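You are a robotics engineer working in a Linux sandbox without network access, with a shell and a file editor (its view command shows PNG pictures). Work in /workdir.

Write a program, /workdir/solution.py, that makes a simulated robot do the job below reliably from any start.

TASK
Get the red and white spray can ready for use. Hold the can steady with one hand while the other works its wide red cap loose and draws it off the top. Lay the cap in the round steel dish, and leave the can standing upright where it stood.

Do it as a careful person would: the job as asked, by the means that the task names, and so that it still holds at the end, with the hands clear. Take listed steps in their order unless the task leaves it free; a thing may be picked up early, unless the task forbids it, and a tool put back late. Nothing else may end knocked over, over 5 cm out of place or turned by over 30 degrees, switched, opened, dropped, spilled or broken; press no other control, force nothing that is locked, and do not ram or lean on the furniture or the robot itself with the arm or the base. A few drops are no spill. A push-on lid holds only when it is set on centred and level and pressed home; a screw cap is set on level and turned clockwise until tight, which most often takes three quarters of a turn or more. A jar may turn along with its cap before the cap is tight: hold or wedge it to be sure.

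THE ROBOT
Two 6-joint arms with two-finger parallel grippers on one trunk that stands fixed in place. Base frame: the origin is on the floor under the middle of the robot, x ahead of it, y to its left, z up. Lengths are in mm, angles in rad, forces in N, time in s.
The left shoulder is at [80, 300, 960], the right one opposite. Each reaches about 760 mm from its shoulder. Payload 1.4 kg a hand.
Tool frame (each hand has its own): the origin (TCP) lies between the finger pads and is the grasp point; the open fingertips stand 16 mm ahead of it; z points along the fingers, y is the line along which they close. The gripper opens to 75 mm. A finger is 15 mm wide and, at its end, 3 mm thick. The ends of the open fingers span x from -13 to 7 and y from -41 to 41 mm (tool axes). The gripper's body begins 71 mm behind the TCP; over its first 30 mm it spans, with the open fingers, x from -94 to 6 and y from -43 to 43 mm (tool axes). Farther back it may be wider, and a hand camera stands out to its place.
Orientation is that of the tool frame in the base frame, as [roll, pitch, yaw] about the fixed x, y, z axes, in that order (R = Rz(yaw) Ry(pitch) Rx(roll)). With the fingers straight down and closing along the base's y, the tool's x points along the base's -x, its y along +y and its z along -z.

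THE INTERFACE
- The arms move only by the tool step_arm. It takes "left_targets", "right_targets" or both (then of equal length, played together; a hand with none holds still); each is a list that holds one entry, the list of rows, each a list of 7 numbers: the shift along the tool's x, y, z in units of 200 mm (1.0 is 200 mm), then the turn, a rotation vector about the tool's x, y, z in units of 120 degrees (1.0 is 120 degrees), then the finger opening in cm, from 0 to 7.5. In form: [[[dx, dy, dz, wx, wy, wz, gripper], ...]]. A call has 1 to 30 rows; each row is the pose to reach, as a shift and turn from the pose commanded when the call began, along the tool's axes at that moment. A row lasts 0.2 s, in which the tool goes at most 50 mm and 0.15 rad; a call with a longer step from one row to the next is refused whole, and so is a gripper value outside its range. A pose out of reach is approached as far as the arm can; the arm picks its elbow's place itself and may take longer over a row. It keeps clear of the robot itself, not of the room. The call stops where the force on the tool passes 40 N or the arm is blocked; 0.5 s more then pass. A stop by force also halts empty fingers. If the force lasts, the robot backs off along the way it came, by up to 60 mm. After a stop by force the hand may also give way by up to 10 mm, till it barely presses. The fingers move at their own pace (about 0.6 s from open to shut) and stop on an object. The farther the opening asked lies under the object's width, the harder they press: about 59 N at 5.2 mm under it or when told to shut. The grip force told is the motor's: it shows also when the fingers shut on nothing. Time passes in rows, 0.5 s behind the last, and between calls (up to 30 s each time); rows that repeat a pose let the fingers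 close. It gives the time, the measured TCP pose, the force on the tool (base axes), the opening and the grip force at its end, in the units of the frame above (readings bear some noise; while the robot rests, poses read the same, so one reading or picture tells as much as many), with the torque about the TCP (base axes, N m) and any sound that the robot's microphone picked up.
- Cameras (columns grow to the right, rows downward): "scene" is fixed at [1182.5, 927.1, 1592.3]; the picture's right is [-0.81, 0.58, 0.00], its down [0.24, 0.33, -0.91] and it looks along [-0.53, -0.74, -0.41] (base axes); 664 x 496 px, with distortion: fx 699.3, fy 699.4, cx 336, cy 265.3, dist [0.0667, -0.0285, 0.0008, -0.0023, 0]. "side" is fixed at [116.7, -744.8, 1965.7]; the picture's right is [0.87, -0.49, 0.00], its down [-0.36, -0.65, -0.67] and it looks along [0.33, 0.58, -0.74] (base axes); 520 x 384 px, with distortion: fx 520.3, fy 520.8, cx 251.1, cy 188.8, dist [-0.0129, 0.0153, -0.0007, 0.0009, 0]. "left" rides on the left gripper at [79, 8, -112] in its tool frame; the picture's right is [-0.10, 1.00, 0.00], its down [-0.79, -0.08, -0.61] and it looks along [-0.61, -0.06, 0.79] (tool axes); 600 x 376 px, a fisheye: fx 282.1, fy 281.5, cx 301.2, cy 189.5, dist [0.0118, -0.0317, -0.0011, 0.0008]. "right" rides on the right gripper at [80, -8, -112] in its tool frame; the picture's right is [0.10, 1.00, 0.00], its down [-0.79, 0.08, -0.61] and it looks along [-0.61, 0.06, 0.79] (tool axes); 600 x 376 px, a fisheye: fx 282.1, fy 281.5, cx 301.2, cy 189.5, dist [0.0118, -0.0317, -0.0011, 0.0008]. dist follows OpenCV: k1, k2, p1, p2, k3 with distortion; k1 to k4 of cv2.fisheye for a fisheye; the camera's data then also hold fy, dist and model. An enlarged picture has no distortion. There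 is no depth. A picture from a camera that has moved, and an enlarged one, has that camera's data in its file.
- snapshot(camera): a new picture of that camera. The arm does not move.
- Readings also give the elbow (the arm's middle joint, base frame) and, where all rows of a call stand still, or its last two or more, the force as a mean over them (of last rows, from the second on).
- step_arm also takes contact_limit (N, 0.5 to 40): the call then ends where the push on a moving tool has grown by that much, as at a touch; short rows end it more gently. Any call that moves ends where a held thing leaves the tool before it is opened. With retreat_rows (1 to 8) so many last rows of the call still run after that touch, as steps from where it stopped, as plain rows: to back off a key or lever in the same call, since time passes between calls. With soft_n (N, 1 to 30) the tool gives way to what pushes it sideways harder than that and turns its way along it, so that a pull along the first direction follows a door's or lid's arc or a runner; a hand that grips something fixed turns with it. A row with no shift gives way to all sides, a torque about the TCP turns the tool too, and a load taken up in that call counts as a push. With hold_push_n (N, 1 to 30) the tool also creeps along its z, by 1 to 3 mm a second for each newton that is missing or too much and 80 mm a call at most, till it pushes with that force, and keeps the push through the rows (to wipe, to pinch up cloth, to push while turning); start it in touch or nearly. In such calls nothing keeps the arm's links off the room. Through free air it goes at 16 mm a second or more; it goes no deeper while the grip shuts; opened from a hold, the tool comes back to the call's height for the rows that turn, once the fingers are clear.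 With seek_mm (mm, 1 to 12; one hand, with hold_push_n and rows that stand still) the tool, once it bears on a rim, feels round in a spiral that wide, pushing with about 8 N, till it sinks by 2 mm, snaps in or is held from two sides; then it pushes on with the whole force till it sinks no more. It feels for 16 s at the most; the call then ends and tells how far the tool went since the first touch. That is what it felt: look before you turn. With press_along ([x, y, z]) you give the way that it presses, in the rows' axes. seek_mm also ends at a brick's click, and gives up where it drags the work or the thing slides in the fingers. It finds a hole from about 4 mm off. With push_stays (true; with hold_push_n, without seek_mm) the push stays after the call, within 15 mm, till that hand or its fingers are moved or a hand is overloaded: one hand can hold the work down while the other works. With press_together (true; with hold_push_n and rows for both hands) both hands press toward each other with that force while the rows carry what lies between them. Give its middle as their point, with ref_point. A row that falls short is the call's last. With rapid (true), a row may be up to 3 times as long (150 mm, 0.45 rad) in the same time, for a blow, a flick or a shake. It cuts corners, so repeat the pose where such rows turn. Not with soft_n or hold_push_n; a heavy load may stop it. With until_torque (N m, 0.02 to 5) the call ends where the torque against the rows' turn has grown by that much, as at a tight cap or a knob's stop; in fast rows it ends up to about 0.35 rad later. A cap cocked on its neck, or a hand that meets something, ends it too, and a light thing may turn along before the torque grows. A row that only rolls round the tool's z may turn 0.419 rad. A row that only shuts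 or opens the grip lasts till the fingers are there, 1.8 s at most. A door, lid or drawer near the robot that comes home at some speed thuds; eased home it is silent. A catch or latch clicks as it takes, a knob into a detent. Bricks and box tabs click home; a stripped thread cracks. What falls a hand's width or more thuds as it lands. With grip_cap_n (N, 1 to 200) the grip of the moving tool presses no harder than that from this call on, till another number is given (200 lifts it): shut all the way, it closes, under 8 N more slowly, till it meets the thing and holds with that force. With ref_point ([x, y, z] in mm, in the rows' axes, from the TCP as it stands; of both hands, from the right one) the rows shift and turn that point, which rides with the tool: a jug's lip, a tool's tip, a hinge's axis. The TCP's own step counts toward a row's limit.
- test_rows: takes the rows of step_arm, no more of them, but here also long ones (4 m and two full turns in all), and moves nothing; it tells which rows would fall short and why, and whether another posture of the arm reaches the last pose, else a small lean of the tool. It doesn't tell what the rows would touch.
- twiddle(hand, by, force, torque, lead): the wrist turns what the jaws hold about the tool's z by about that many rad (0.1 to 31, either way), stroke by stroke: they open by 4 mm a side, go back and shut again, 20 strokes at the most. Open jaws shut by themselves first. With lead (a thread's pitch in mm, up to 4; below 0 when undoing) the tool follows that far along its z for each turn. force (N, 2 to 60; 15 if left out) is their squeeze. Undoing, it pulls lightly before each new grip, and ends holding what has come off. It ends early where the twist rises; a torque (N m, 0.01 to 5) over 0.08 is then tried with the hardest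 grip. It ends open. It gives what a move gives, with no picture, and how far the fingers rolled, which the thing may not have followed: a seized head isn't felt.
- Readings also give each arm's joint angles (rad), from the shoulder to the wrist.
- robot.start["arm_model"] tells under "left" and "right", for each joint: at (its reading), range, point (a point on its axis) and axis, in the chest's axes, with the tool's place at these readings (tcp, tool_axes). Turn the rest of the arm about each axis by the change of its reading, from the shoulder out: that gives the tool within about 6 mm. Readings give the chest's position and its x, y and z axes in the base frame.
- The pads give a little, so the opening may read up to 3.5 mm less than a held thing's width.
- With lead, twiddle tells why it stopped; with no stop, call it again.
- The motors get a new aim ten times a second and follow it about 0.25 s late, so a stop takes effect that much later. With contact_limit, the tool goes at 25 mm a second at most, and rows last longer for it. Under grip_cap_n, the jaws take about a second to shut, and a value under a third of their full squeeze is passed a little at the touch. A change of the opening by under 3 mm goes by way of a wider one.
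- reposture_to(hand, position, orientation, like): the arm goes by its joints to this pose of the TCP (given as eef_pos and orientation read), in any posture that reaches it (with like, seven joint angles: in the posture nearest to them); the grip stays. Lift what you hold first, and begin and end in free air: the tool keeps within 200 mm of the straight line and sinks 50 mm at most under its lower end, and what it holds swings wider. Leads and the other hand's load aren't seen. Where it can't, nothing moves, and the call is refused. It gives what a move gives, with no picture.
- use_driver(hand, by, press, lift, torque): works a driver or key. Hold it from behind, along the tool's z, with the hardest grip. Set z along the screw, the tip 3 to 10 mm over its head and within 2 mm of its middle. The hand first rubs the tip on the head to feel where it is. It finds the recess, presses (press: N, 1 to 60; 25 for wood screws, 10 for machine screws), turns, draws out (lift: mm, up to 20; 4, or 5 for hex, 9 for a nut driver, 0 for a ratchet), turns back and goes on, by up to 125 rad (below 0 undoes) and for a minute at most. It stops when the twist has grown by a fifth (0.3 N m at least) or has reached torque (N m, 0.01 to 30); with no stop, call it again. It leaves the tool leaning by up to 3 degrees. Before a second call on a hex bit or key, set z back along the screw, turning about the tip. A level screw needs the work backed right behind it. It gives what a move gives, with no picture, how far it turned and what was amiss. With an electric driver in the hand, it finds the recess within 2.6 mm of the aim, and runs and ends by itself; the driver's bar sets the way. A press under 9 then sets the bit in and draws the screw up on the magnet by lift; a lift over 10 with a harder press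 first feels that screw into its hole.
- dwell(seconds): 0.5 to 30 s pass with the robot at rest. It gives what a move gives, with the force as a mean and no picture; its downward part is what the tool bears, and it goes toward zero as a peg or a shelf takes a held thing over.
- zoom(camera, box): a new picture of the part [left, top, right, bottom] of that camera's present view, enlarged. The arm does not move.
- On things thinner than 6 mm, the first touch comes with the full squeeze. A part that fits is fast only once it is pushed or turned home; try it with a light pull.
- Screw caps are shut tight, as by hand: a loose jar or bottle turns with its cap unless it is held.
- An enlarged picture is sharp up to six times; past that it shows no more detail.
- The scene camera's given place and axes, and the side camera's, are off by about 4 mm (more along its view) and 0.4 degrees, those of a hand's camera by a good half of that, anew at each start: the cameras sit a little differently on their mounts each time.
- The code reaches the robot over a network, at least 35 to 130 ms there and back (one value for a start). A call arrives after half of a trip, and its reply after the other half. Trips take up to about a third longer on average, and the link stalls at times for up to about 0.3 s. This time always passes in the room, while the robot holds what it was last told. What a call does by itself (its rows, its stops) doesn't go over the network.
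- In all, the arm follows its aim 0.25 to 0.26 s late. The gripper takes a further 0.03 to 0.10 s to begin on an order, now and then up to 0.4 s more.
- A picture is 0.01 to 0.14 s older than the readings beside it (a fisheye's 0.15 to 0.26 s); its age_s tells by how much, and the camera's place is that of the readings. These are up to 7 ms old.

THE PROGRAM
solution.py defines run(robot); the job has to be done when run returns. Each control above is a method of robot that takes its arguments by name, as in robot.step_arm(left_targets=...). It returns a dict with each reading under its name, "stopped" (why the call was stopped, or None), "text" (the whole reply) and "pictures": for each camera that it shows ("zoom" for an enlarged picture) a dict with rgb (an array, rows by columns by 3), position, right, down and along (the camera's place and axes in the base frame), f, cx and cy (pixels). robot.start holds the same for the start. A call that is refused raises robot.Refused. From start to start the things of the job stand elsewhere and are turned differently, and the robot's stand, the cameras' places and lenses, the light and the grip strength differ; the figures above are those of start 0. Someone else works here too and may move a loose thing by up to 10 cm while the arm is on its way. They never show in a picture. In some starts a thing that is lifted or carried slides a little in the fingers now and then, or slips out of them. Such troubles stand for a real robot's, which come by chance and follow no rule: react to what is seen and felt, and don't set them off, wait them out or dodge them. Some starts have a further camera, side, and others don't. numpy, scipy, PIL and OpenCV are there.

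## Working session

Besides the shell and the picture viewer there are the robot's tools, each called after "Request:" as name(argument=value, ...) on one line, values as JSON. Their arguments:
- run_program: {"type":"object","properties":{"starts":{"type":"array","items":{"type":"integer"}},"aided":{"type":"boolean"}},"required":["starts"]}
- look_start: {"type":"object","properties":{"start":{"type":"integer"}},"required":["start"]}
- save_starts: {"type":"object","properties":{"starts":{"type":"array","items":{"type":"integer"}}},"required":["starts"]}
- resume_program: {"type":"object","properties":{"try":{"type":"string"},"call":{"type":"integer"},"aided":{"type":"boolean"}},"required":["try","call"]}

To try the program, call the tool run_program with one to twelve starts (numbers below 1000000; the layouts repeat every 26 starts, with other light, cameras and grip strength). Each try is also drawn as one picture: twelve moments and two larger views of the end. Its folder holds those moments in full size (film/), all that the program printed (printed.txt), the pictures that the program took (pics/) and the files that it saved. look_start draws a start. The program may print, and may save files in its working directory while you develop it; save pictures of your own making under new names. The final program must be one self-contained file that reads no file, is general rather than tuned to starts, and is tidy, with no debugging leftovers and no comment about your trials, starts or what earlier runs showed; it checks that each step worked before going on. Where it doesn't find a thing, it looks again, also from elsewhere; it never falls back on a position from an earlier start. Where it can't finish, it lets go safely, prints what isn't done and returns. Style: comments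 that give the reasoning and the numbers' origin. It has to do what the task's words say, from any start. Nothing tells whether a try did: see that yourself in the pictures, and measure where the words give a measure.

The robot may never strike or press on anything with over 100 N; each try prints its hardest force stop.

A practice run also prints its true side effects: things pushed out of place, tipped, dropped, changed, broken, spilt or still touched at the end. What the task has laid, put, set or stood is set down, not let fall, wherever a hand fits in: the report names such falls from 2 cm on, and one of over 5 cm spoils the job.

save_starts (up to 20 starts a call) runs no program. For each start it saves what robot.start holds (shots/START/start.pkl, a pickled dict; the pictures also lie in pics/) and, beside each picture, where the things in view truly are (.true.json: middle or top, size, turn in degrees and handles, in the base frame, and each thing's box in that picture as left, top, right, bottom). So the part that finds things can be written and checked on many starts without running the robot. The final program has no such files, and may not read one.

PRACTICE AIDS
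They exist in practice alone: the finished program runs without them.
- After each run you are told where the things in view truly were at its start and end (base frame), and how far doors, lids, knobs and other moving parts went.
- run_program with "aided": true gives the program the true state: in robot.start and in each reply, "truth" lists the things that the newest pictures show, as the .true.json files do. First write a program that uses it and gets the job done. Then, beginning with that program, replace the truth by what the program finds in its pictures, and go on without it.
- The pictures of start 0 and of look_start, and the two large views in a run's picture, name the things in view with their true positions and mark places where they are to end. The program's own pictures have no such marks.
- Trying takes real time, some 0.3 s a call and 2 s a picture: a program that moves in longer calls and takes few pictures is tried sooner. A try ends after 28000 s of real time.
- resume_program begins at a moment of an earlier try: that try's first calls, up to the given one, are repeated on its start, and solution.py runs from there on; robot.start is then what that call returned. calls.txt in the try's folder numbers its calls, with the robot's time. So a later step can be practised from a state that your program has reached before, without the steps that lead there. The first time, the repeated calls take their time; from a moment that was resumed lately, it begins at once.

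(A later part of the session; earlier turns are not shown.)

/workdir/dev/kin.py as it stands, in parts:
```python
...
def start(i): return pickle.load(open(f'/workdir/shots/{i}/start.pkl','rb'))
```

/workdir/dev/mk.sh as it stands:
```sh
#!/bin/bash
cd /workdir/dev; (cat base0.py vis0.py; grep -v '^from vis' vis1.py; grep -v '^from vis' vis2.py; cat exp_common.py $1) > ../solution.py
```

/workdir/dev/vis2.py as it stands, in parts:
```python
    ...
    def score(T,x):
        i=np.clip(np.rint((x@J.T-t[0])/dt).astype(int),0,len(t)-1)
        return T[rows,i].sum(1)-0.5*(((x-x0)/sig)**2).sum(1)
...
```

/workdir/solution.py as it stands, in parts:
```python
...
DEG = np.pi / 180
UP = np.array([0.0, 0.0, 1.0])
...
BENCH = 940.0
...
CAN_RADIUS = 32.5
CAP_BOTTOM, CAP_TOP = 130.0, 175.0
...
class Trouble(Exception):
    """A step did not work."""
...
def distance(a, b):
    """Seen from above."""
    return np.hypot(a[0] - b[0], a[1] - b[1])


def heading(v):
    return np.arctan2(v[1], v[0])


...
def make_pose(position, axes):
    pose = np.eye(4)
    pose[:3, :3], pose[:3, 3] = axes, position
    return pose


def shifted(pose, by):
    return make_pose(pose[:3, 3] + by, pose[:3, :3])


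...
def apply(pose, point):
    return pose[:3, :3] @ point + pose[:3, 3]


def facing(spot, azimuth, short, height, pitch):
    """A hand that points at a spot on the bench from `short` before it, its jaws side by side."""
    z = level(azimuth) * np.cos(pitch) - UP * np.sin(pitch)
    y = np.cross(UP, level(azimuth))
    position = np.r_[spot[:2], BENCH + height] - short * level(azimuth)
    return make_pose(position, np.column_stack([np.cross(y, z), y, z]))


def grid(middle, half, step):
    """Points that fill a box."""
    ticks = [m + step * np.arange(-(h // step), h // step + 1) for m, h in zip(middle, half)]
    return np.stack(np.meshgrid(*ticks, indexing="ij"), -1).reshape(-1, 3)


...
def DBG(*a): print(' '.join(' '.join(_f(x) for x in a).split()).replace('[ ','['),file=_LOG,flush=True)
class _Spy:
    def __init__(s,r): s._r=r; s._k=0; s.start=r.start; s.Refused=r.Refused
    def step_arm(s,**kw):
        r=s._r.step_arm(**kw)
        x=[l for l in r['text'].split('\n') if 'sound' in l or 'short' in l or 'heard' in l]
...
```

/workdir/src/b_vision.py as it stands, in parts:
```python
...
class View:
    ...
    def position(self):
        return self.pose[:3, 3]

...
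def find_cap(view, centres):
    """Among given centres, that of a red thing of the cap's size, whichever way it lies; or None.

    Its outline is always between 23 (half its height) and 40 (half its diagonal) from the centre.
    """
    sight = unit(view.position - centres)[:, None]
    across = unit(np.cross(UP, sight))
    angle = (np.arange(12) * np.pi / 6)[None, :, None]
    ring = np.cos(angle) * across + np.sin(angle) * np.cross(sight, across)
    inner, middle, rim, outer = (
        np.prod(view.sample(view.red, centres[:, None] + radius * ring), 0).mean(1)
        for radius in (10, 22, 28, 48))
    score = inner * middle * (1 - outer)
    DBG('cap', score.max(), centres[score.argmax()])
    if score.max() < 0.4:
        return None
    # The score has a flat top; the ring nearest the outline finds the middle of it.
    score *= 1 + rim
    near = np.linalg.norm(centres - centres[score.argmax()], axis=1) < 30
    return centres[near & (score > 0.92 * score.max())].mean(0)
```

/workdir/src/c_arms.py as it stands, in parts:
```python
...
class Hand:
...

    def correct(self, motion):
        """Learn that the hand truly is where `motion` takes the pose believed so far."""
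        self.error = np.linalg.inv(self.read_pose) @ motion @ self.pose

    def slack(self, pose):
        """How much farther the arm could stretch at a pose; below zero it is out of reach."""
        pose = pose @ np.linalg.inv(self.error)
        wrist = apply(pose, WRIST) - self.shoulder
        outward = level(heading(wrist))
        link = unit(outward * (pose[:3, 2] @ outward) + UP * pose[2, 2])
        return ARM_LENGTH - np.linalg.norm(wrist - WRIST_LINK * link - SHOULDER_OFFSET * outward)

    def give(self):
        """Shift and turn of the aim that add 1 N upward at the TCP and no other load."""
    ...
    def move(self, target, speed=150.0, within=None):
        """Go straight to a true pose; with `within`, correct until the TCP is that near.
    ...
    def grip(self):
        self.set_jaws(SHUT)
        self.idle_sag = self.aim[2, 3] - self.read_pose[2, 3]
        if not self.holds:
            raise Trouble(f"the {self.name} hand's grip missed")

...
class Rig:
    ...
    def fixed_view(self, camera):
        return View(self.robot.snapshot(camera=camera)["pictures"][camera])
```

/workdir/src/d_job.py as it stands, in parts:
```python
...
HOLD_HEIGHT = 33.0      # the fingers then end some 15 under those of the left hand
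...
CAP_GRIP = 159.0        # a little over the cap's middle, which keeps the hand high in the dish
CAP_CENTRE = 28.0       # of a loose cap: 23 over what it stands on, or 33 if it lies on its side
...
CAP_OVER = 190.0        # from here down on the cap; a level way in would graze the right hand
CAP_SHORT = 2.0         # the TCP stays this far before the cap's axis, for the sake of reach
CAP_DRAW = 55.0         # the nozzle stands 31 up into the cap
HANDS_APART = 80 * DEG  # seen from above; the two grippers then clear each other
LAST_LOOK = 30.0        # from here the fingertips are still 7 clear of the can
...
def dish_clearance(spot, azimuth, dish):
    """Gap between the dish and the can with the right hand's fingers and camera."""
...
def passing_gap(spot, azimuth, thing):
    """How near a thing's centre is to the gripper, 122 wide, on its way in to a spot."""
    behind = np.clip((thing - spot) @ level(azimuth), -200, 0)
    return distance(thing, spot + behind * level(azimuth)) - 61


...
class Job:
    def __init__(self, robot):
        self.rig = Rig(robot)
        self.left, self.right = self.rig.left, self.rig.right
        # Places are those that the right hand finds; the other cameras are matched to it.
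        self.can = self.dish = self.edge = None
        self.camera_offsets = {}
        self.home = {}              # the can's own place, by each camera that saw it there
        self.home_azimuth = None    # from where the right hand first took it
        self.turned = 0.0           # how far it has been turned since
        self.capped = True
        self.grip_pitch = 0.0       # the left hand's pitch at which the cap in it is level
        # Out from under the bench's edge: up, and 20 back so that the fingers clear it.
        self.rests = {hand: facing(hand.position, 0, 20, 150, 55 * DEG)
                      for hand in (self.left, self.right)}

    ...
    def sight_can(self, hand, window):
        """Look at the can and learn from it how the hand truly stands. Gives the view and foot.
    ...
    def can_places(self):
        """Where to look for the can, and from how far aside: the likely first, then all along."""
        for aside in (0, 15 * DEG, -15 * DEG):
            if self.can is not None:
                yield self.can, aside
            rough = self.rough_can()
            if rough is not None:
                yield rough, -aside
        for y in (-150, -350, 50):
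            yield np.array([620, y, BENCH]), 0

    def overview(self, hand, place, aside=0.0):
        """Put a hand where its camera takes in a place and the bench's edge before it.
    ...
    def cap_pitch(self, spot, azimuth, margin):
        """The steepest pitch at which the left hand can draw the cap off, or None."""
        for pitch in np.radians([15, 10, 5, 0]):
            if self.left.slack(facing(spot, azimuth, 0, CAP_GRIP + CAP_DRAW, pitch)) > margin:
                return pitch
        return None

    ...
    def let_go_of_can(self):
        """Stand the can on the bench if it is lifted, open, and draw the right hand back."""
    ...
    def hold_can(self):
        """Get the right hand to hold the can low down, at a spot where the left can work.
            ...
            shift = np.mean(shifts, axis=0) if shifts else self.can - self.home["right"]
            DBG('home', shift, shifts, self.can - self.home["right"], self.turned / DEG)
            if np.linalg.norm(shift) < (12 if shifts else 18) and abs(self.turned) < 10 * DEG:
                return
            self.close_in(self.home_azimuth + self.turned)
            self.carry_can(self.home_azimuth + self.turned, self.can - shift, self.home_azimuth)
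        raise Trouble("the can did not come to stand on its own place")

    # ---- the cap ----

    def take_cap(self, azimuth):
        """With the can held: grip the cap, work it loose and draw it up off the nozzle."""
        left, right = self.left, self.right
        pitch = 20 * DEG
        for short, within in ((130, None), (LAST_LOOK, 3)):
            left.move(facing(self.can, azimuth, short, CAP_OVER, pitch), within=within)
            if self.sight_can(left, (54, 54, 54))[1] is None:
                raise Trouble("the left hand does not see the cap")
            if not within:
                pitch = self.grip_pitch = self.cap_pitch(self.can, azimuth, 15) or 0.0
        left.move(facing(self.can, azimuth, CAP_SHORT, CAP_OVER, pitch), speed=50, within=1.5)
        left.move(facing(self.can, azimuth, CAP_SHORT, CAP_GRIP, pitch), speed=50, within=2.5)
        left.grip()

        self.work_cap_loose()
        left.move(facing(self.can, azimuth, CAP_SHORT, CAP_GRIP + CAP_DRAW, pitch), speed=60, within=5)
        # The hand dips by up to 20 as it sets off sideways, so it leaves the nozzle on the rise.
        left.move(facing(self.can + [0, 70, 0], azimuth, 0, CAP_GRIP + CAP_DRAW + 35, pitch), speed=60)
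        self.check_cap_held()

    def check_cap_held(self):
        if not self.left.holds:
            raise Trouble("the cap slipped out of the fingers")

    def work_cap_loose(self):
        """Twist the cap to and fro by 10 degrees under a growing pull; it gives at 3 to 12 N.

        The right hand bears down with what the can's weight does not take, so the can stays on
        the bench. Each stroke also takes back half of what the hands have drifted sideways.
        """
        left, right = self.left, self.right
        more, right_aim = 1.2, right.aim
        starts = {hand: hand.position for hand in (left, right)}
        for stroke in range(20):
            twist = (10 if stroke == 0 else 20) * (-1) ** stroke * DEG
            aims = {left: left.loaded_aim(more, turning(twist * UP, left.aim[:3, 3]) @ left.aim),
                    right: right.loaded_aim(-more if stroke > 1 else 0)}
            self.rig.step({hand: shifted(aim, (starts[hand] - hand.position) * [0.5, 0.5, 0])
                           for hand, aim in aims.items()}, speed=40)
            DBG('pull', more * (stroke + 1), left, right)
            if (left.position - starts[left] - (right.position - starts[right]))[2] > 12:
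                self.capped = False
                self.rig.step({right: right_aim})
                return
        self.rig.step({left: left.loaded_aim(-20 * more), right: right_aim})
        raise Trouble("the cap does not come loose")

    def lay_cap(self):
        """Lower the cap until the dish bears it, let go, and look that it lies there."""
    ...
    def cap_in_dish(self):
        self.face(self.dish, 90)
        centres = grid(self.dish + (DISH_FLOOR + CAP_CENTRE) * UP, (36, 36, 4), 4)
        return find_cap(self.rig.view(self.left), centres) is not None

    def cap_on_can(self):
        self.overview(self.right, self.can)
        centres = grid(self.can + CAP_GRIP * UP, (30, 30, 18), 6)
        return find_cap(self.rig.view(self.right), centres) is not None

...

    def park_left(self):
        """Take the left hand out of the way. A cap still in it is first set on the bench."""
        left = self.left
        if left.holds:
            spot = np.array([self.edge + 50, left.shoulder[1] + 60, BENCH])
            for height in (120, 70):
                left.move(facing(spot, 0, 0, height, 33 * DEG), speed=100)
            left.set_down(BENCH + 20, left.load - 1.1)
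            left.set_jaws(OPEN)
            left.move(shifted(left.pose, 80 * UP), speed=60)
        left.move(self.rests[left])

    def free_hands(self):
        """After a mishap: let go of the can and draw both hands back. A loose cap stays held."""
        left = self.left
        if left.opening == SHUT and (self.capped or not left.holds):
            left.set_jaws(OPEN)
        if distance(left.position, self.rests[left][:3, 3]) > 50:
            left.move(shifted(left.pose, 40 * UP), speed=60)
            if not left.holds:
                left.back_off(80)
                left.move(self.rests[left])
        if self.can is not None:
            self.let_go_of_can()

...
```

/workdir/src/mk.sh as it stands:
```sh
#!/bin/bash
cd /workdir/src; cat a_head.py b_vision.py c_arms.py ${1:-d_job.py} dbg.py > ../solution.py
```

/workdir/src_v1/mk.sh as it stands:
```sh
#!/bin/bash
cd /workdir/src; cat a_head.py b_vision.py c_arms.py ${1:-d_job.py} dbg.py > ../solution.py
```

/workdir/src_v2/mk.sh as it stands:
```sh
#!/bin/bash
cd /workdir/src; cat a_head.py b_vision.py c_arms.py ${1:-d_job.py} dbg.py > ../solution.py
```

```bash
cd /workdir/src; ./mk.sh; grep -c DROP ../solution.py; cd /workdir; for s in 54 71 73 80; do echo "== $s"; grep -E '^(DROP|TROUBLE|cap |can |snap.*(right|left)|!!)' runs/021_start$s/log.txt | awk '/^DROP$/{c=1} c' | sed -E 's/\(penet \(([^)]*)\) ([0-9]+)\)/C(\1)\2/; s/\(lid \(([^)]*)\) ([0-9]+)\)/L(\1)\2/; s/\(steel[^)]*\) [0-9A-Za-z]+\)//' | cut -c1-130 | head -22; done
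```

```text
0
== 54
DROP
TROUBLE the cap slipped out of the fingers
snap 9 left (C(519.00 -79.00 1021.00)0 L(530.00 -61.00 1092.00)30 )
cap 0.00 [576.29 73.47 978. ]
snap 10 right (C(519.00 -79.00 1021.00)0 L(530.00 -61.00 1092.00)30 )
cap 0.86 [548.33 -53.45 1093. ]
snap 11 right (C(519.00 -79.00 1021.00)0 L(530.00 -61.00 1092.00)30 )
can 0.74 0.54 [598.62 -56.32 937.66] [-0.1 0.14 0.98] [596.33 -29.45 934. ]
can 0.72 0.56 [593.7 -62.55 934.88] [-0.05 0.19 0.98] [572.33 -47.45 940. ]
can 0.70 0.38 [507.01 -87.31 941.44] [0.04 0.14 0.99] [530.33 -53.45 946. ]
can 0.67 0.49 [596.47 -53.41 936.19] [-0.08 0.13 0.99] [626.33 -11.45 928. ]
snap 12 right (C(519.00 -79.00 1021.00)0 L(530.00 -61.00 1092.00)30 )
can 0.84 0.40 [492.03 -57.5 944.6 ] [0.19 -0. 0.98] [560.79 -39.42 934. ]
can 0.81 0.35 [492.53 -59.61 943.75] [0.19 0.02 0.98] [530.79 -51.42 940. ]
can 0.70 0.53 [569.9 -42. 930.37] [-0.01 0.02 1. ] [590.79 -27.42 922. ]
can 0.54 0.38 [576.24 -34.17 928.99] [-0.03 -0.02 1. ] [626.79 -9.42 910. ]
can 0.51 0.40 [530.59 -70.49 940. ] [-0. 0. 1.] [530. -72. 940.]
can 0.25 0.37 [530.69 -72.55 940. ] [-0. 0. 1.] [530. -102. 940.]
can 0.74 0.51 [524.79 -79.63 940. ] [0. -0. 1.] [536. -48. 940.]
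can 0.58 0.39 [539.18 -33.41 940. ] [0. -0. 1.] [542. -18. 940.]
can 0.57 0.51 [524.84 -79.73 940. ] [0. -0. 1.] [524. -84. 940.]
can 0.36 0.51 [524.81 -79.89 940. ] [0. 0. 1.] [518. -114. 940.]
== 71
DROP
TROUBLE the cap slipped out of the fingers
snap 9 left (C(620.00 -97.00 1021.00)0 L(625.00 -107.00 1094.00)12 )
cap 0.00 [657.09 109.46 978. ]
snap 10 right (C(620.00 -97.00 1021.00)0 L(625.00 -107.00 1094.00)12 )
cap 0.98 [628.61 -107.87 1081. ]
snap 11 right (C(620.00 -97.00 1021.00)0 L(625.00 -107.00 1094.00)12 )
can 0.68 0.64 [607.35 -91.2 938. ] [0.06 -0.09 0.99] [682.61 -89.87 922. ]
can 0.67 0.60 [606.43 -89.45 937.98] [0.07 -0.11 0.99] [652.61 -95.87 928. ]
can 0.64 0.49 [614.03 -91.9 934.14] [0.07 -0.1 0.99] [622.61 -101.87 934. ]
can 0.62 0.65 [679.46 -68.92 913.1 ] [0.05 -0.12 0.99] [718.61 -77.87 910. ]
snap 12 right (C(620.00 -97.00 1021.00)0 L(625.00 -107.00 1094.00)12 )
can 0.88 0.47 [606.5 -97.95 958.15] [0.09 -0.06 0.99] [690.74 -87.69 946. ]
can 0.73 0.53 [624.31 -113. 956.1 ] [0.04 -0.02 1. ] [648.74 -93.69 952. ]
can 0.70 0.54 [693.75 -74.89 949.67] [-0.12 -0.12 0.99] [720.74 -75.69 940. ]
can 0.50 0.52 [686.63 -77.16 949.86] [-0.09 -0.12 0.99] [744.74 -69.69 922. ]
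can 0.51 0.53 [621.2 -101.53 940. ] [0. -0. 1.] [620. -96. 940.]
can 0.23 0.49 [618.99 -96.74 940. ] [0. -0. 1.] [626. -66. 940.]
can 0.78 0.55 [609.85 -96.18 940. ] [-0. -0. 1.] [608. -126. 940.]
can 0.67 0.36 [615.74 -99.13 940. ] [0. -0. 1.] [602. -156. 940.]
can 0.51 0.57 [610.5 -95.99 940. ] [0. -0. 1.] [620. -84. 940.]
can 0.35 0.19 [563.83 -134.04 940. ] [0. 0. 1.] [560. -138. 940.]
== 73
DROP
TROUBLE the cap slipped out of the fingers
snap 9 left (C(611.00 -38.00 1021.00)0 L(593.00 -38.00 1093.00)25 )
cap 0.00 [666.23 77.91 978. ]
snap 10 right (C(611.00 -38.00 1021.00)0 L(593.00 -38.00 1093.00)25 )
cap 1.00 [579.37 -43.77 1081. ]
snap 11 right (C(611.00 -38.00 1021.00)0 L(593.00 -38.00 1093.00)25 )
can 0.73 0.67 [610.69 -41.77 938.93] [-0.21 -0.02 0.98] [573.37 -55.77 940. ]
can 0.69 0.64 [610.7 -41.83 938.7 ] [-0.21 -0.02 0.98] [597.37 -37.77 934. ]
can 0.65 0.63 [612.02 -41.51 937.98] [-0.21 -0.02 0.98] [639.37 -13.77 910. ]
can 0.63 0.65 [611.38 -41.96 938.73] [-0.21 -0.02 0.98] [537.37 -61.77 952. ]
can 0.69 0.24 [601.92 -26.11 940. ] [-0. -0. 1.] [586.21 -42.62 940. ]
can 0.32 0.36 [596. -25.48 940. ] [0. -0. 1.] [604.21 -18.62 940. ]
can 0.32 0.15 [589.07 -33.54 940. ] [-0. 0. 1.] [568.21 -72.62 940. ]
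can 0.27 0.39 [609.3 -33.75 940. ] [-0. -0. 1.] [604.21 -66.62 940. ]
can 0.70 0.56 [605.07 -36.24 940. ] [-0. 0. 1.] [580.21 -30.62 940. ]
can 0.46 0.56 [605.12 -36.28 940. ] [-0. 0. 1.] [598.21 -54.62 940. ]
can 0.43 0.26 [577.94 -20.12 940. ] [0. -0. 1.] [562.21 -0.62 940. ]
can 0.34 0.57 [605.09 -36.22 940. ] [-0. -0. 1.] [598.21 -6.62 940. ]
snap 14 right (C(611.00 -38.00 1021.00)0 L(593.00 -38.00 1093.00)25 )
can 0.72 0.62 [607.21 -37.84 950.48] [-0.13 -0.02 0.99] [628.21 -30.62 958. ]
can 0.67 0.53 [608.81 -40.04 950.66] [-0.14 -0. 0.99] [592.21 -36.62 946. ]
== 80
DROP
!! None (heard: thud, thud)
snap 9 left (C(521.00 -81.00 1021.00)1 )
TROUBLE the cap slipped out of the fingers
snap 10 left (C(520.00 -82.00 1021.00)0 )
cap 0.00 [577.16 83.41 978. ]
snap 11 right (C(520.00 -82.00 1021.00)0 )
cap 0.00 [491.65 -105.77 1081. ]
cap 0.13 [497.65 -26. 968. ]
cap 0.17 [549.65 -26. 968. ]
snap 14 left (C(520.00 -82.00 1021.00)0 )
cap 0.41 [481.65 -34. 968. ]
TROUBLE the cap lies where the left hand cannot get at it
snap 15 left (C(520.00 -82.00 1021.00)0 )
cap 0.00 [577.16 83.41 978. ]
snap 16 right (C(520.00 -82.00 1021.00)0 )
cap 0.00 [491.65 -105.77 1081. ]
cap 0.14 [497.65 -26. 968. ]
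cap 0.17 [549.65 -26. 968. ]
snap 19 left (C(520.00 -82.00 1021.00)0 )
cap 0.41 [481.65 -38. 968. ]
TROUBLE the cap lies where the left hand cannot get at it
```

View /workdir/runs/021_start73/film.png

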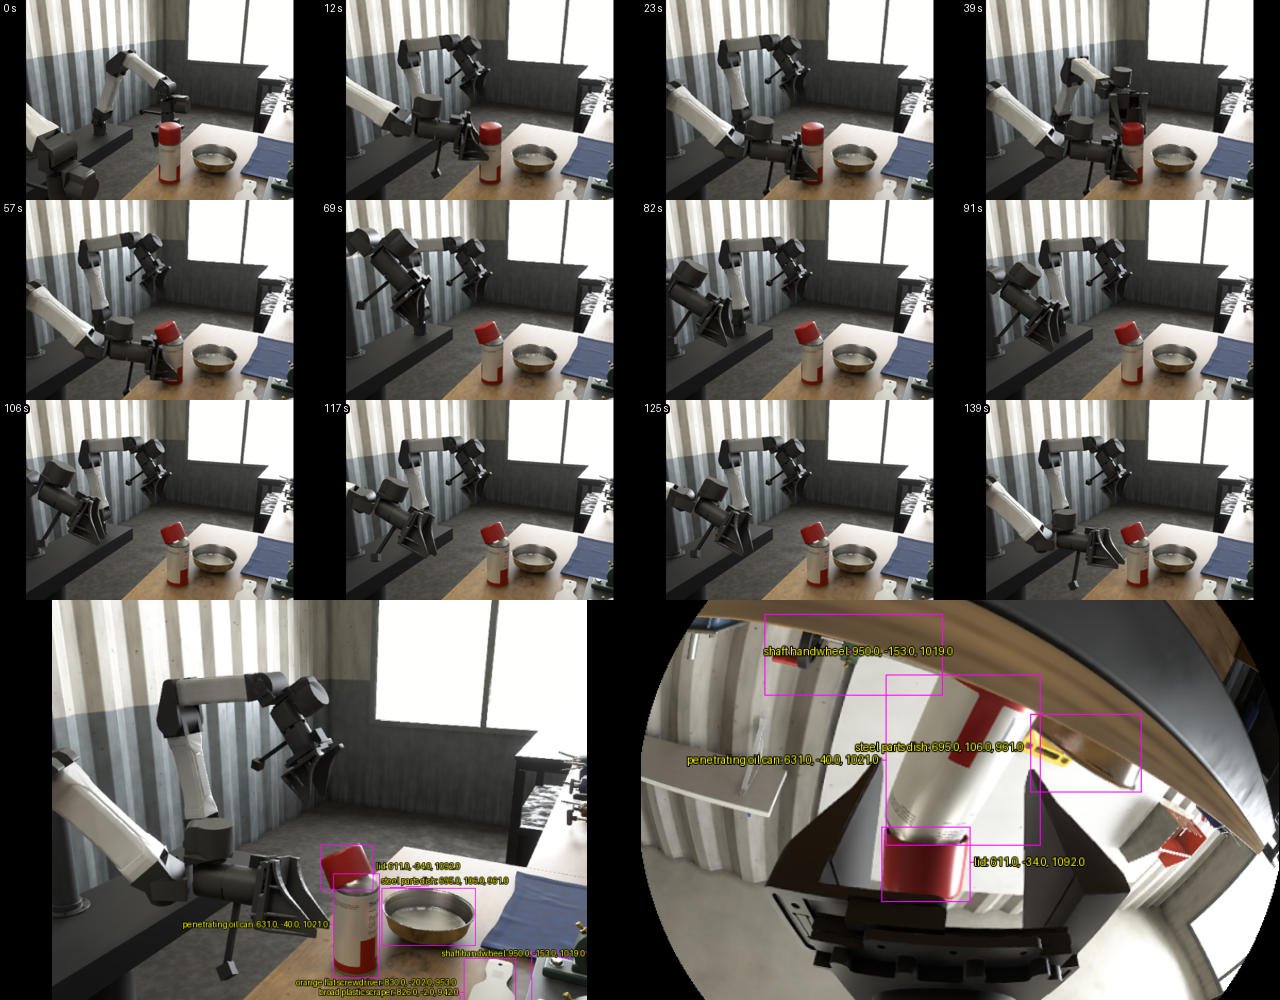

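```bash
cd /workdir; cat > dev/errs.py <<'EOF'
import glob,re,sys,numpy as np
R={'l':[],'r':[]}
for d in sorted(glob.glob('/workdir/runs/0*_*')):
    n=int(d.split('/')[-1][:3])
    if not int(sys.argv[1])<=n<=int(sys.argv[2]): continue
    try: L=open(d+'/log.txt').read().split('\n')
    except: continue
    for l in L:
        if l.startswith('sight'):
            v=re.findall(r'\[([^\]]*)\]',l); t,r=[np.array(x.split(),float) for x in v[-2:]]
            R[l.split()[2]].append((np.linalg.norm(t),np.linalg.norm(r),np.hypot(*r[:2])))
for k,v in R.items(): v=np.array(v); print(k,len(v),'shift/turn pct 50,95,100',np.percentile(v,[50,95,100],axis=0).T.round(1).tolist())
EOF
python3 dev/errs.py 14 20; for s in 59 65 69 85; do echo "== $s"; grep -E '^(DROP|TROUBLE|cap |pull|!!)' runs/021_start$s/log.txt | awk '/^DROP$/{c=1} c' | cut -c1-42 | tr '\n' ';'; echo; done
```

```text
l 76 shift/turn pct 50,95,100 [[12.5, 27.4, 67.5], [2.7, 5.3, 7.3], [1.6, 3.6, 4.9]]
r 324 shift/turn pct 50,95,100 [[7.1, 19.9, 38.5], [2.9, 5.8, 8.4], [2.3, 4.9, 7.3]]
== 59
DROP;TROUBLE the cap slipped out of the fingers;cap 0.00 [542.3 158.61 978. ];cap 1.00 [553.9 -41.95 1087. ];pull 1.20 t92 l [540.7 -37.6 1106.7] [-40.;pull 2.40 t94 l [537.9 -38.7 1126.1] [-59.;cap 1.00 [557.2 217.17 986. ];
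== 65
DROP;TROUBLE the cap slipped out of the fingers;cap 0.00 [582.89 132.67 978. ];cap 1.00 [587.19 -69.68 1081. ];pull 1.20 t97 l [592.5 -57.2 1109.6] [-40.;pull 2.40 t99 l [587.4 -61.3 1133.7] [-59.;cap 1.00 [586. 182.51 986. ];
== 69
DROP;TROUBLE the cap slipped out of the fingers;cap 0.00 [597.52 66.43 978. ];cap 0.95 [522.5 -86.6 1081. ];pull 1.20 t107 l [542.6 -67.7 1104.7] [-41;pull 2.40 t109 l [549.2 -60.2 1115.8] [-59;cap 1.00 [625.33 100.82 982. ];
== 85
DROP;TROUBLE the cap slipped out of the fingers;cap 0.96 [551.78 200.6 978. ];
```

```bash
cd /workdir; python3 - <<'EOF'
import glob,re,numpy as np
out=[]
for d in sorted(glob.glob('/workdir/runs/0*_*')):
    n=int(d.split('/')[-1][:3])
    if not 14<=n<=20: continue
    try: L=open(d+'/log.txt').read().split('\n')
    except: continue
    for i,l in enumerate(L):
        if l.startswith('sight'):
            v=re.findall(r'\[([^\]]*)\]',l); t,r=[np.array(x.split(),float) for x in v[-2:]]
            if np.linalg.norm(t)>27 or np.linalg.norm(r)>6.8: out.append((d.split('/')[-1],l.split()[1],l.split()[2],v[0],t,r,L[i-1].split()[2]))
for o in out: print(*o)
EOF
```

```text
014_start8 t9 r 511.7 -280.4 1051.3 [-6.18 -0.   -6.91] [-2.49  6.36 -0.3 ] 0.53
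017_start40 t74 l 491.6 -91.6 1092.6 [ 29.37  41.86 -44.05] [ 0.57  1.65 -1.62] 0.56
017_start42 t11 r 601.1 -36.4 1035.2 [22.81  1.12 15.28] [0.58 4.22 4.3 ] 0.86
017_start42 t47 r 397.8 -121.1 1139.7 [13.45  0.68  5.45] [-0.16  5.65  4.94] 0.96
017_start42 t129 r 385.5 -133.5 1135.3 [16.11  0.97  0.49] [-0.19  6.69  4.71] 0.89
017_start42 t133 r 485. -92.5 1047.3 [21.22  1.42  2.33] [0.63 5.23 5.19] 0.91
017_start42 t136 r 544.1 -55.4 1031.4 [28.71  2.1   2.97] [0.8  2.48 4.88] 0.63
017_start42 t165 r 418.9 -122.9 1136.7 [21.99  1.66 -4.58] [0.21 6.58 5.27] 0.90
018_start40 t66 l 445.8 -66.3 1114.5 [18.42 17.33 10.05] [ 0.54  3.63 -1.52] 0.76
018_start40 t69 l 500.2 -152.7 1126.8 [21.35 18.13 10.26] [ 0.48  3.35 -1.11] 0.85
019_start17 t14 r 511.5 -94.9 1033.3 [26.95  0.83 15.72] [1.21 5.47 3.09] 0.76
019_start17 t75 r 337. -171.4 1139.5 [15.82  0.53  4.55] [1.32 7.14 2.96] 0.81
019_start32 t68 l 433.1 -26.1 1114.8 [13.1  -4.26 -0.97] [-2.46  0.43  6.48] 0.76
019_start32 t70 l 514.9 -107.6 1134.2 [10.13  1.84 -1.03] [-2.54  0.95  6.8 ] 0.97
019_start9 t71 l 552.7 80.2 1105.  [26.77  7.47  4.24] [ 0.92  3.43 -2.58] 0.79
019_start9 t73 l 619.7 -7.4 1125.8 [31.21 10.4   4.6 ] [ 0.9   4.78 -1.67] 0.98
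020_start69 t9 r 469.1 -118.5 1032.9 [26.35  0.62 18.23] [1.38 4.09 3.39] 0.87
020_start69 t10 r 520.9 -90.6 1032.2 [33.43  1.06 18.97] [1.42 4.75 2.95] 0.76
020_start69 t73 r 349.4 -162.8 1144.3 [19.44  0.63  4.5 ] [1.5  6.51 2.84] 0.89
020_start95 t11 r 508.4 -93. 1038.  [24.09  0.68 16.46] [0.96 5.69 3.42] 0.81
```

```bash
cd /workdir/src; python3 - <<'EOF'
p='b_vision.py'; s=open(p).read()
s=s.replace("    if score.max() < 0.4:\n        return None\n    # The score has","    if score.max() < 0.55:      # the cap scores over 0.85, the label's red panel up to 0.4\n        return None\n    # The score has")
open(p,'w').write(s)

p='c_arms.py'; s=open(p).read()
a=s.index('    def correct(self, motion):'); b=s.index('    def slack(')
s=s[:a]+'''    def correct(self, motion):
        """Learn that the hand truly is where `motion` takes the pose believed so far.

        A hand is off its reading by up to 40 and 9 degrees. More than that is a false sight.
        """
        error = np.linalg.inv(self.read_pose) @ motion @ self.pose
        if (np.linalg.norm(error[:3, 3]) > 55
                or Rotation.from_matrix(error[:3, :3]).magnitude() > 11 * DEG):
            self.error = np.eye(4)
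            raise Trouble(f"what the {self.name} hand sees does not fit its readings")
        self.error = error

'''+s[b:]
open(p,'w').write(s)

p='d_job.py'; s=open(p).read()
a=s.index('    # ---- the cap ----'); b=s.index('    def work_cap_loose(self):')
s=s[:a]+'''    # ---- the cap ----

    def cap_pose(self, height, short=CAP_SHORT):
        return facing(self.can, self.cap_azimuth, short, height, self.grip_pitch)

    def grip_cap(self):
        """With the can held: look twice, then come down over the cap and shut."""
        left = self.left
        self.grip_pitch = 20 * DEG
        for short, within in ((130, None), (LAST_LOOK, 3)):
            left.move(self.cap_pose(CAP_OVER, short), within=within)
            if self.sight_can(left, (54, 54, 54))[1] is None:
                raise Trouble("the left hand does not see the cap")
            if not within:
                self.grip_pitch = self.cap_pitch(self.can, self.cap_azimuth, 15) or 0.0
        left.move(self.cap_pose(CAP_OVER), speed=50, within=1.5)
        left.move(self.cap_pose(CAP_GRIP), speed=50, within=2.5)
        left.grip()

    def draw_cap(self):
        """Work the cap loose, draw it up off the nozzle and take it aside, over the bench."""
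        self.work_cap_loose()
        self.left.move(self.cap_pose(CAP_GRIP + CAP_DRAW), speed=60, within=5)
        # The hand dips by up to 20 as it sets off sideways, so it leaves the nozzle on the rise.
        self.left.move(shifted(self.cap_pose(CAP_GRIP + CAP_DRAW), [0, 70, 35]), speed=60)
        self.check_cap_held()

    def check_cap_held(self):
        if not self.left.holds:
            raise Trouble("the cap slipped out of the fingers")

'''+s[b:]
a=s.index('    def cap_on_can(self):'); b=s.index('    def park_left(self):')
s=s[:a]+'''    # ---- a cap that has got away ----

    def search_views(self):
        """Views of the bench, each with what is to be added to the places that it gives."""
        for camera in self.rig.fixed_cameras:
            yield self.rig.fixed_view(camera), self.camera_offsets.get(camera, 0)
        for y in (250, 100, -50):
            self.overview(self.left, np.array([self.edge + 120, y, BENCH]))
            yield self.rig.view(self.left), 0

    def find_loose_cap(self):
        """Its centre. It may hang on the nozzle, crooked but at its old height, or lie about."""
        on_can = grid(self.can + (CAP_BOTTOM + CAP_TOP) / 2 * UP, (36, 36, 0), 2)
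        on_bench = grid((self.edge + 140, 50, BENCH + CAP_CENTRE), (140, 400, 0), 4)
        on_bench = on_bench[distance(on_bench.T, self.can) > 55]
        for view, offset in self.search_views():
            for centres in (on_can, on_bench):
                cap = find_cap(view, centres - offset)
                if cap is not None:
                    return cap + offset
        raise Trouble("the cap was not found")

    def grip_loose_cap(self, cap, azimuth):
        """Look twice, then come down over it and shut."""
        left, height = self.left, cap[2] - BENCH
        left.move(facing(cap, azimuth, 130, CAP_OVER, 20 * DEG))
        for short in (90, 45):
            left.move(facing(cap, azimuth, short, height + 45, self.grip_pitch), speed=100, within=3)
            # This camera tells the side and the height well, but hardly the distance.
            across = Rotation.from_rotvec(azimuth * UP).apply(grid((0, 0, 0), (0, 50, 30), 2))
            found = find_cap(self.rig.view(left), cap + across)
            if found is None:
                raise Trouble("the left hand does not see the cap")
            left.correct(make_pose((cap - found) * UP, np.eye(3)))
            cap = np.r_[found[:2], cap[2]]
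        left.move(facing(cap, azimuth, 12, height + 35, self.grip_pitch), speed=50, within=1.5)
        left.move(facing(cap, azimuth, -3, height + 4, self.grip_pitch), speed=50, within=3)
        left.grip()

    def pick_up_cap(self, cap):
        """Take it off the bench, from the side that keeps clearest of the can and the dish."""
        left = self.left
        self.let_go_of_can()
        self.right.move(self.rests[self.right])
        self.grip_pitch = 33 * DEG      # the camera hangs 18 under the TCP
        azimuths = heading(cap - left.shoulder) + np.radians([0, 15, -15, 30, -30, 45, -45])
        gaps = {azimuth: min(passing_gap(cap, azimuth, self.can) - CAN_RADIUS,
                             dish_clearance(cap, azimuth, self.dish), 15)
                for azimuth in azimuths
                if left.slack(facing(cap, azimuth, 0, CAP_CENTRE + 5, self.grip_pitch)) > 0}
        if max(gaps.values(), default=-np.inf) < -15:
            raise Trouble("the cap lies where the left hand cannot get at it")
        azimuth = max(gaps, key=gaps.get)
        self.grip_loose_cap(cap, azimuth)
        left.move(facing(cap, azimuth, 15, 120, 20 * DEG), speed=60)
        self.check_cap_held()

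    # ---- the whole ----

    def cap_to_dish(self):
        """Bring the cap into the dish from wherever it is."""
        if self.capped:
            self.cap_azimuth = self.hold_can() - HANDS_APART
            self.grip_cap()
            self.draw_cap()
        elif not self.left.holds:
            if self.cap_in_dish():
                return
            self.left.move(self.rests[self.left])
            cap = self.find_loose_cap()
            if cap[2] > BENCH + CAP_BOTTOM:
                self.grip_loose_cap(cap, self.cap_azimuth)
                self.draw_cap()
            else:
                self.pick_up_cap(cap)
        self.lay_cap()

'''+s[b:]
s=s.replace('''        self.grip_pitch = 0.0       # the left hand's pitch at which the cap in it is level
''','''        self.cap_azimuth = None     # from where the left hand takes the cap
        self.grip_pitch = None      # the left hand's pitch at which the cap in it is level
''')
s=s.replace('''        """After a mishap: let go of the can and draw both hands back. A loose cap stays held."""''','''        """After a mishap: let go and draw back.

        A cap that is off stays in the left hand, and the can it came off in the right.
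        """''')
s=s.replace('''        if self.can is not None:
            self.let_go_of_can()
''','''        if self.can is not None and (self.capped or self.right.position[2] > BENCH + 2 * HOLD_HEIGHT):
            self.let_go_of_can()
''')
open(p,'w').write(s)
EOF
cat > drop.py <<'EOF'


# dev only: opens the left fingers at some moment after the cap is off, once
_step0=_Spy.step_arm
def _step(s,**kw):
    if not hasattr(s,'_when'):
        h=int(s.start['pictures']['scene']['rgb'].astype(int).sum()); s._when=WHEN[h%len(WHEN)]; s._n=None; DBG('DROP at',s._when); s._done=False
    if s._n is not None and 'left_targets' in kw and not s._done:
        rows=kw['left_targets'][0]; far=np.hypot(rows[-1][1],rows[-1][2])*200>45
        if far: s._n+=1
        if (s._when[0]==0 and np.abs(rows[-1][0])*200>15) or (far and s._n==s._when[0]):
            rows+= [list(rows[-1]) for _ in range(3)]; k=int((len(rows)-4)*s._when[1])
            for r in rows[k:k+3]: r[6]=7.5
            DBG('DROP'); s._done=True
    r=_step0(s,**kw)
    if 'heard: pop' in r['text'] and s._n is None: s._n=0
    return r
_Spy.step_arm=_step
WHEN=[(0,0.3),(0,0.6),(1,0.9),(2,0.3),(2,0.5)]
EOF
./mk.sh; cat drop.py >> ../solution.py
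```

```text
(no output)
```

Request:
run_program(starts=[54,71,73,65,59,91,97,85], aided=true)

```text
start 54: the program ran to its end; ended at 105 s after 78 calls; force stops 0; side effects: none; picture: runs/022_start54/film.png
truly, at the start (base frame, mm): penetrating oil can middle [520.0, -81.0, 1021.0], turned -111.0 degrees; parts dish top [618.0, 107.0, 954.0], turned 173.0 degrees; steel parts dish middle [618.0, 107.0, 961.0], turned 173.0 degrees; lid middle [520.0, -81.0, 1093.0], turned -111.0 degrees
truly, at the end (base frame, mm): penetrating oil can middle [519.0, -81.0, 1021.0], turned -110.0 degrees; parts dish top [618.0, 107.0, 954.0], turned 173.0 degrees; lid middle [607.0, 114.0, 977.0], turned -106.0 degrees; steel parts dish middle [618.0, 107.0, 961.0], turned 173.0 degrees
truly, parts that move: shaft handwheel turns from 0 (shut) to 360 (open) degrees: -0 at the start, -0 to -0 on the way, -0 at the end; hex cover bolt turns from 0 (shut) to 180 (open) degrees: 0 at the start, 0 to 0 on the way, 0 at the end
Trouble: the cap slipped out of the fingers.

start 71: the program ran to its end; ended at 121 s after 95 calls; force stops 0; side effects: spray lubricant/cap on the floor; spray lubricant/cap was dropped, not set down; picture: runs/022_start71/film.png
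truly, at the start (base frame, mm): penetrating oil can middle [621.0, -98.0, 1021.0], turned 70.0 degrees; parts dish top [688.0, 132.0, 954.0], turned -34.0 degrees; steel parts dish middle [688.0, 132.0, 961.0], turned -34.0 degrees; lid middle [621.0, -98.0, 1093.0], turned 70.0 degrees
truly, at the end (base frame, mm): penetrating oil can middle [616.0, -99.0, 1021.0], turned 68.0 degrees; parts dish top [688.0, 132.0, 954.0], turned -34.0 degrees; steel parts dish middle [688.0, 132.0, 961.0], turned -34.0 degrees
truly, parts that move: shaft handwheel turns from 0 (shut) to 360 (open) degrees: -0 at the start, -0 to -0 on the way, -0 at the end; hex cover bolt turns from 0 (shut) to 180 (open) degrees: 0 at the start, 0 to 0 on the way, 0 at the end
Trouble: the cap slipped out of the fingers.
Trouble: the cap was not found.
Trouble: the cap was not found.
Trouble: the cap was not found.
Not done: the cap is not in the dish.

start 73: the program ran to its end; ended at 115 s after 90 calls; force stops 0; side effects: spray lubricant/cap on the floor; picture: runs/022_start73/film.png
truly, at the start (base frame, mm): penetrating oil can middle [603.0, -39.0, 1021.0], turned 137.0 degrees; parts dish top [695.0, 106.0, 954.0], turned 8.0 degrees; steel parts dish middle [695.0, 106.0, 961.0], turned 8.0 degrees; lid middle [603.0, -39.0, 1093.0], turned 137.0 degrees
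truly, at the end (base frame, mm): penetrating oil can middle [609.0, -41.0, 1021.0], turned 128.0 degrees; parts dish top [695.0, 106.0, 954.0], turned 8.0 degrees; steel parts dish middle [695.0, 106.0, 961.0], turned 8.0 degrees
truly, parts that move: shaft handwheel turns from 0 (shut) to 360 (open) degrees: -0 at the start, -0 to -0 on the way, -0 at the end; hex cover bolt turns from 0 (shut) to 180 (open) degrees: 0 at the start, 0 to 0 on the way, 0 at the end
Trouble: the cap slipped out of the fingers.
Trouble: the cap was not found.
Trouble: the cap was not found.
Trouble: the cap was not found.
Not done: the cap is not in the dish.

start 65: the program ran to its end; ended at 111 s after 90 calls; force stops 0; side effects: spray lubricant/cap on the floor; spray lubricant/cap was dropped, not set down; picture: runs/022_start65/film.png
truly, at the start (base frame, mm): penetrating oil can middle [588.0, -67.0, 1021.0], turned 42.0 degrees; parts dish top [613.0, 168.0, 954.0], turned 5.0 degrees; steel parts dish middle [613.0, 168.0, 961.0], turned 5.0 degrees; lid middle [588.0, -67.0, 1093.0], turned 42.0 degrees
truly, at the end (base frame, mm): penetrating oil can middle [588.0, -66.0, 1021.0], turned 42.0 degrees; parts dish top [613.0, 168.0, 954.0], turned 5.0 degrees; steel parts dish middle [613.0, 168.0, 961.0], turned 5.0 degrees
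truly, parts that move: shaft handwheel turns from 0 (shut) to 360 (open) degrees: -0 at the start, -0 to -0 on the way, -0 at the end; hex cover bolt turns from 0 (shut) to 180 (open) degrees: 0 at the start, 0 to 0 on the way, 0 at the end
Trouble: the cap slipped out of the fingers.
Trouble: the cap was not found.
Trouble: the cap was not found.
Trouble: the cap was not found.
Not done: the cap is not in the dish.

start 59: the program ran to its end; ended at 112 s after 87 calls; force stops 0; side effects: spray lubricant/cap on the floor; picture: runs/022_start59/film.png
truly, at the start (base frame, mm): penetrating oil can middle [522.0, -40.0, 1021.0], turned 115.0 degrees; parts dish top [567.0, 197.0, 954.0], turned -5.0 degrees; steel parts dish middle [567.0, 197.0, 961.0], turned -5.0 degrees; lid middle [522.0, -40.0, 1093.0], turned 115.0 degrees
truly, at the end (base frame, mm): penetrating oil can middle [524.0, -43.0, 1021.0], turned 115.0 degrees; parts dish top [567.0, 197.0, 954.0], turned -5.0 degrees; steel parts dish middle [567.0, 197.0, 961.0], turned -5.0 degrees
truly, parts that move: shaft handwheel turns from 0 (shut) to 360 (open) degrees: -0 at the start, -0 to -0 on the way, -0 at the end
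Trouble: the cap slipped out of the fingers.
Trouble: the cap was not found.
Trouble: the cap was not found.
Trouble: the cap was not found.
Not done: the cap is not in the dish.

start 91: the program ran to its end; ended at 112 s after 92 calls; force stops 0; side effects: spray lubricant/cap on the floor; spray lubricant/cap was dropped, not set down; picture: runs/022_start91/film.png
truly, at the start (base frame, mm): penetrating oil can middle [588.0, -67.0, 1021.0], turned 42.0 degrees; parts dish top [613.0, 168.0, 954.0], turned 5.0 degrees; steel parts dish middle [613.0, 168.0, 961.0], turned 5.0 degrees; lid middle [588.0, -67.0, 1093.0], turned 42.0 degrees
truly, at the end (base frame, mm): penetrating oil can middle [590.0, -63.0, 1021.0], turned 39.0 degrees; parts dish top [613.0, 168.0, 954.0], turned 5.0 degrees; steel parts dish middle [613.0, 168.0, 961.0], turned 5.0 degrees
truly, parts that move: shaft handwheel turns from 0 (shut) to 360 (open) degrees: -0 at the start, -0 to -0 on the way, -0 at the end; hex cover bolt turns from 0 (shut) to 180 (open) degrees: 0 at the start, 0 to 0 on the way, 0 at the end
Trouble: the cap slipped out of the fingers.
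Trouble: the cap was not found.
Trouble: the cap was not found.
Trouble: the cap was not found.
Not done: the cap is not in the dish.

start 97: the program ran to its end; ended at 115 s after 90 calls; force stops 0; side effects: spray lubricant/cap on the floor; spray lubricant/cap was dropped, not set down; picture: runs/022_start97/film.png
truly, at the start (base frame, mm): penetrating oil can middle [621.0, -98.0, 1021.0], turned 70.0 degrees; parts dish top [688.0, 132.0, 954.0], turned -34.0 degrees; steel parts dish middle [688.0, 132.0, 961.0], turned -34.0 degrees; lid middle [621.0, -98.0, 1093.0], turned 70.0 degrees
truly, at the end (base frame, mm): penetrating oil can middle [617.0, -97.0, 1021.0], turned 74.0 degrees; parts dish top [688.0, 132.0, 954.0], turned -34.0 degrees; steel parts dish middle [688.0, 132.0, 961.0], turned -34.0 degrees
truly, parts that move: shaft handwheel turns from 0 (shut) to 360 (open) degrees: -0 at the start, -0 to -0 on the way, -0 at the end; hex cover bolt turns from 0 (shut) to 180 (open) degrees: 0 at the start, 0 to 0 on the way, 0 at the end
Trouble: the cap slipped out of the fingers.
Trouble: the cap was not found.
Trouble: the cap was not found.
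Trouble: the cap was not found.
Not done: the cap is not in the dish.

start 85: the program ran to its end; ended at 115 s after 88 calls; force stops 0; side effects: none; picture: runs/022_start85/film.png
truly, at the start (base frame, mm): penetrating oil can middle [522.0, -40.0, 1021.0], turned 115.0 degrees; parts dish top [567.0, 197.0, 954.0], turned -5.0 degrees; steel parts dish middle [567.0, 197.0, 961.0], turned -5.0 degrees; lid middle [522.0, -40.0, 1093.0], turned 115.0 degrees
truly, at the end (base frame, mm): penetrating oil can middle [521.0, -38.0, 1021.0], turned 117.0 degrees; parts dish top [567.0, 197.0, 954.0], turned -5.0 degrees; lid middle [539.0, 198.0, 977.0], turned 151.0 degrees; steel parts dish middle [567.0, 197.0, 961.0], turned -5.0 degrees
truly, parts that move: shaft handwheel turns from 0 (shut) to 360 (open) degrees: -0 at the start, -0 to -0 on the way, -0 at the end
Trouble: the cap slipped out of the fingers.
```

```bash
cd /workdir/src; ./mk.sh; cd ..; for d in runs/022_*; do echo "== $d"; grep -E '^(DROP|TROUBLE|cap |snap.*(left|scene|side)|!!)' $d/log.txt | awk '/^DROP at/{print} /^DROP$/{c=1} c' | sed -E 's/\(penet \(([^)]*)\) ([0-9]+)\)//; s/\(lid \(([^)]*)\) ([0-9]+)\)/L(\1)\2/; s/\(steel[^)]*\) [0-9A-Za-z]+\)//; s/\.00//g; s/snap //' | cut -c1-60 | head -16 | tr '\n' ';'; echo; done
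```

```text
== runs/022_start54
DROP at (2 0.30);DROP;!! None (heard: thud);9 left ( L(530 38 963)0 );TROUBLE the cap slipped out of the fingers;10 left ( L(530 38 963)0 );cap 0 [577.13 79.27 978. ];11 side ( L(530 38 963)0 );cap 0 [489.44 -119.54 1092.5 ];cap 1 [525.44 36.07 968. ];12 left ( L(530 38 963)0 );cap 1 [521.9 36. 960. ];13 left ( L(530 38 963)0 );cap 0.99 [521.88 36.89 968. ];14 left ( L(555 131 1079)6 );15 left ( L(607 114 977)1 );
== runs/022_start59
DROP at (2 0.30);DROP;!! None (heard: thud, thud, thud);9 left ( );TROUBLE the cap slipped out of the fingers;10 left ( );cap 0 [536.23 166.74 978. ];11 side ( );cap 0 [476.17 -75.76 1092.5 ];cap 0.10 [752.17 -143.58 968. ];12 scene ( );cap 0 [491.75 -70.79 1092.5 ];cap 0.17 [587.75 -14.61 968. ];13 left ( );cap 0.02 [566.24 -6.18 1092.5 ];cap 0.09 [490.24 -2. 968. ];
== runs/022_start65
DROP at (2 0.30);DROP;!! None (heard: thud, thud, thud);9 left ( );TROUBLE the cap slipped out of the fingers;10 left ( );cap 0 [583.95 135.68 978. ];11 side ( );cap 0 [553. -97.35 1092.5 ];cap 0.02 [629. -99.14 968. ];12 scene ( );cap 0 [556.05 -98.51 1092.5 ];cap 0.10 [628.05 -20.31 968. ];13 left ( );cap 0.01 [627.48 -28.21 1092.5 ];cap 0.08 [547.48 -14. 968. ];
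== runs/022_start71
DROP at (2 0.30);DROP;!! None (heard: thud, thud);9 left ( );TROUBLE the cap slipped out of the fingers;!! None (left hand out of reach, approached as far as the ar;10 left ( );cap 0 [646.31 103.75 978. ];11 side ( );cap 0 [578.61 -126.59 1092.5 ];cap 0.08 [850.61 -147.47 968. ];12 scene ( );cap 0 [573.99 -130.01 1092.5 ];cap 0.12 [629.99 -38.89 968. ];13 left ( );cap 0 [585.9 -125.11 1092.5 ];
== runs/022_start73
DROP at (2 0.50);DROP;!! None (heard: thud, thud);9 left ( );TROUBLE the cap slipped out of the fingers;!! None (left hand out of reach, approached as far as the ar;10 left ( );cap 0 [663.78 74.73 978. ];11 side ( );cap 0 [566.31 -64.33 1092.5 ];cap 0.07 [636.31 17.73 968. ];12 scene ( );cap 0 [562.87 -68.27 1092.5 ];cap 0.07 [636.87 -74.22 968. ];13 left ( );cap 0.10 [644.79 -24.06 1092.5 ];
== runs/022_start85
DROP at (0 0.30);DROP;TROUBLE the cap slipped out of the fingers;9 left ( L(527 -22 1094)31 );cap 0 [535.13 160.19 978. ];10 side ( L(527 -22 1094)31 );cap 1 [516.92 -25.58 1092.5 ];11 left ( L(527 -22 1094)31 );cap 1 [531.26 -29.67 1096.5 ];12 left ( L(527 -22 1094)31 );cap 1 [529. -31.57 1096.5 ];13 left ( L(482 208 1076)23 );14 left ( L(544 201 985)17 );15 left ( L(539 198 977)0 );cap 0.97 [545.63 199.69 978. ];17 side ( L(539 198 977)0 );
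== runs/022_start91
DROP at (2 0.30);DROP;!! None (heard: thud, thud, thud);9 left ( );TROUBLE the cap slipped out of the fingers;10 left ( );cap 0 [579.06 137.82 978. ];11 side ( );cap 0 [548.43 -84.67 1092.5 ];cap 0.01 [806.43 -128.26 968. ];12 scene ( );cap 0 [548.32 -92.22 1092.5 ];cap 0.13 [642.32 -83.82 968. ];13 left ( );cap 0.01 [629.19 -26.4 1092.5 ];cap 0.09 [541.19 -10. 968. ];
== runs/022_start97
DROP at (2 0.50);DROP;!! None (heard: thud, thud, thud);9 left ( );TROUBLE the cap slipped out of the fingers;!! None (left hand out of reach, approached as far as the ar;10 left ( );cap 0 [645.05 105.12 978. ];11 side ( );cap 0 [582.87 -131.42 1092.5 ];cap 0.07 [850.87 -144.12 968. ];12 scene ( );cap 0 [588.65 -134.45 1092.5 ];cap 0.16 [660.65 -55.15 968. ];13 left ( );cap 0 [655.35 -57.3 1092.5 ];
```

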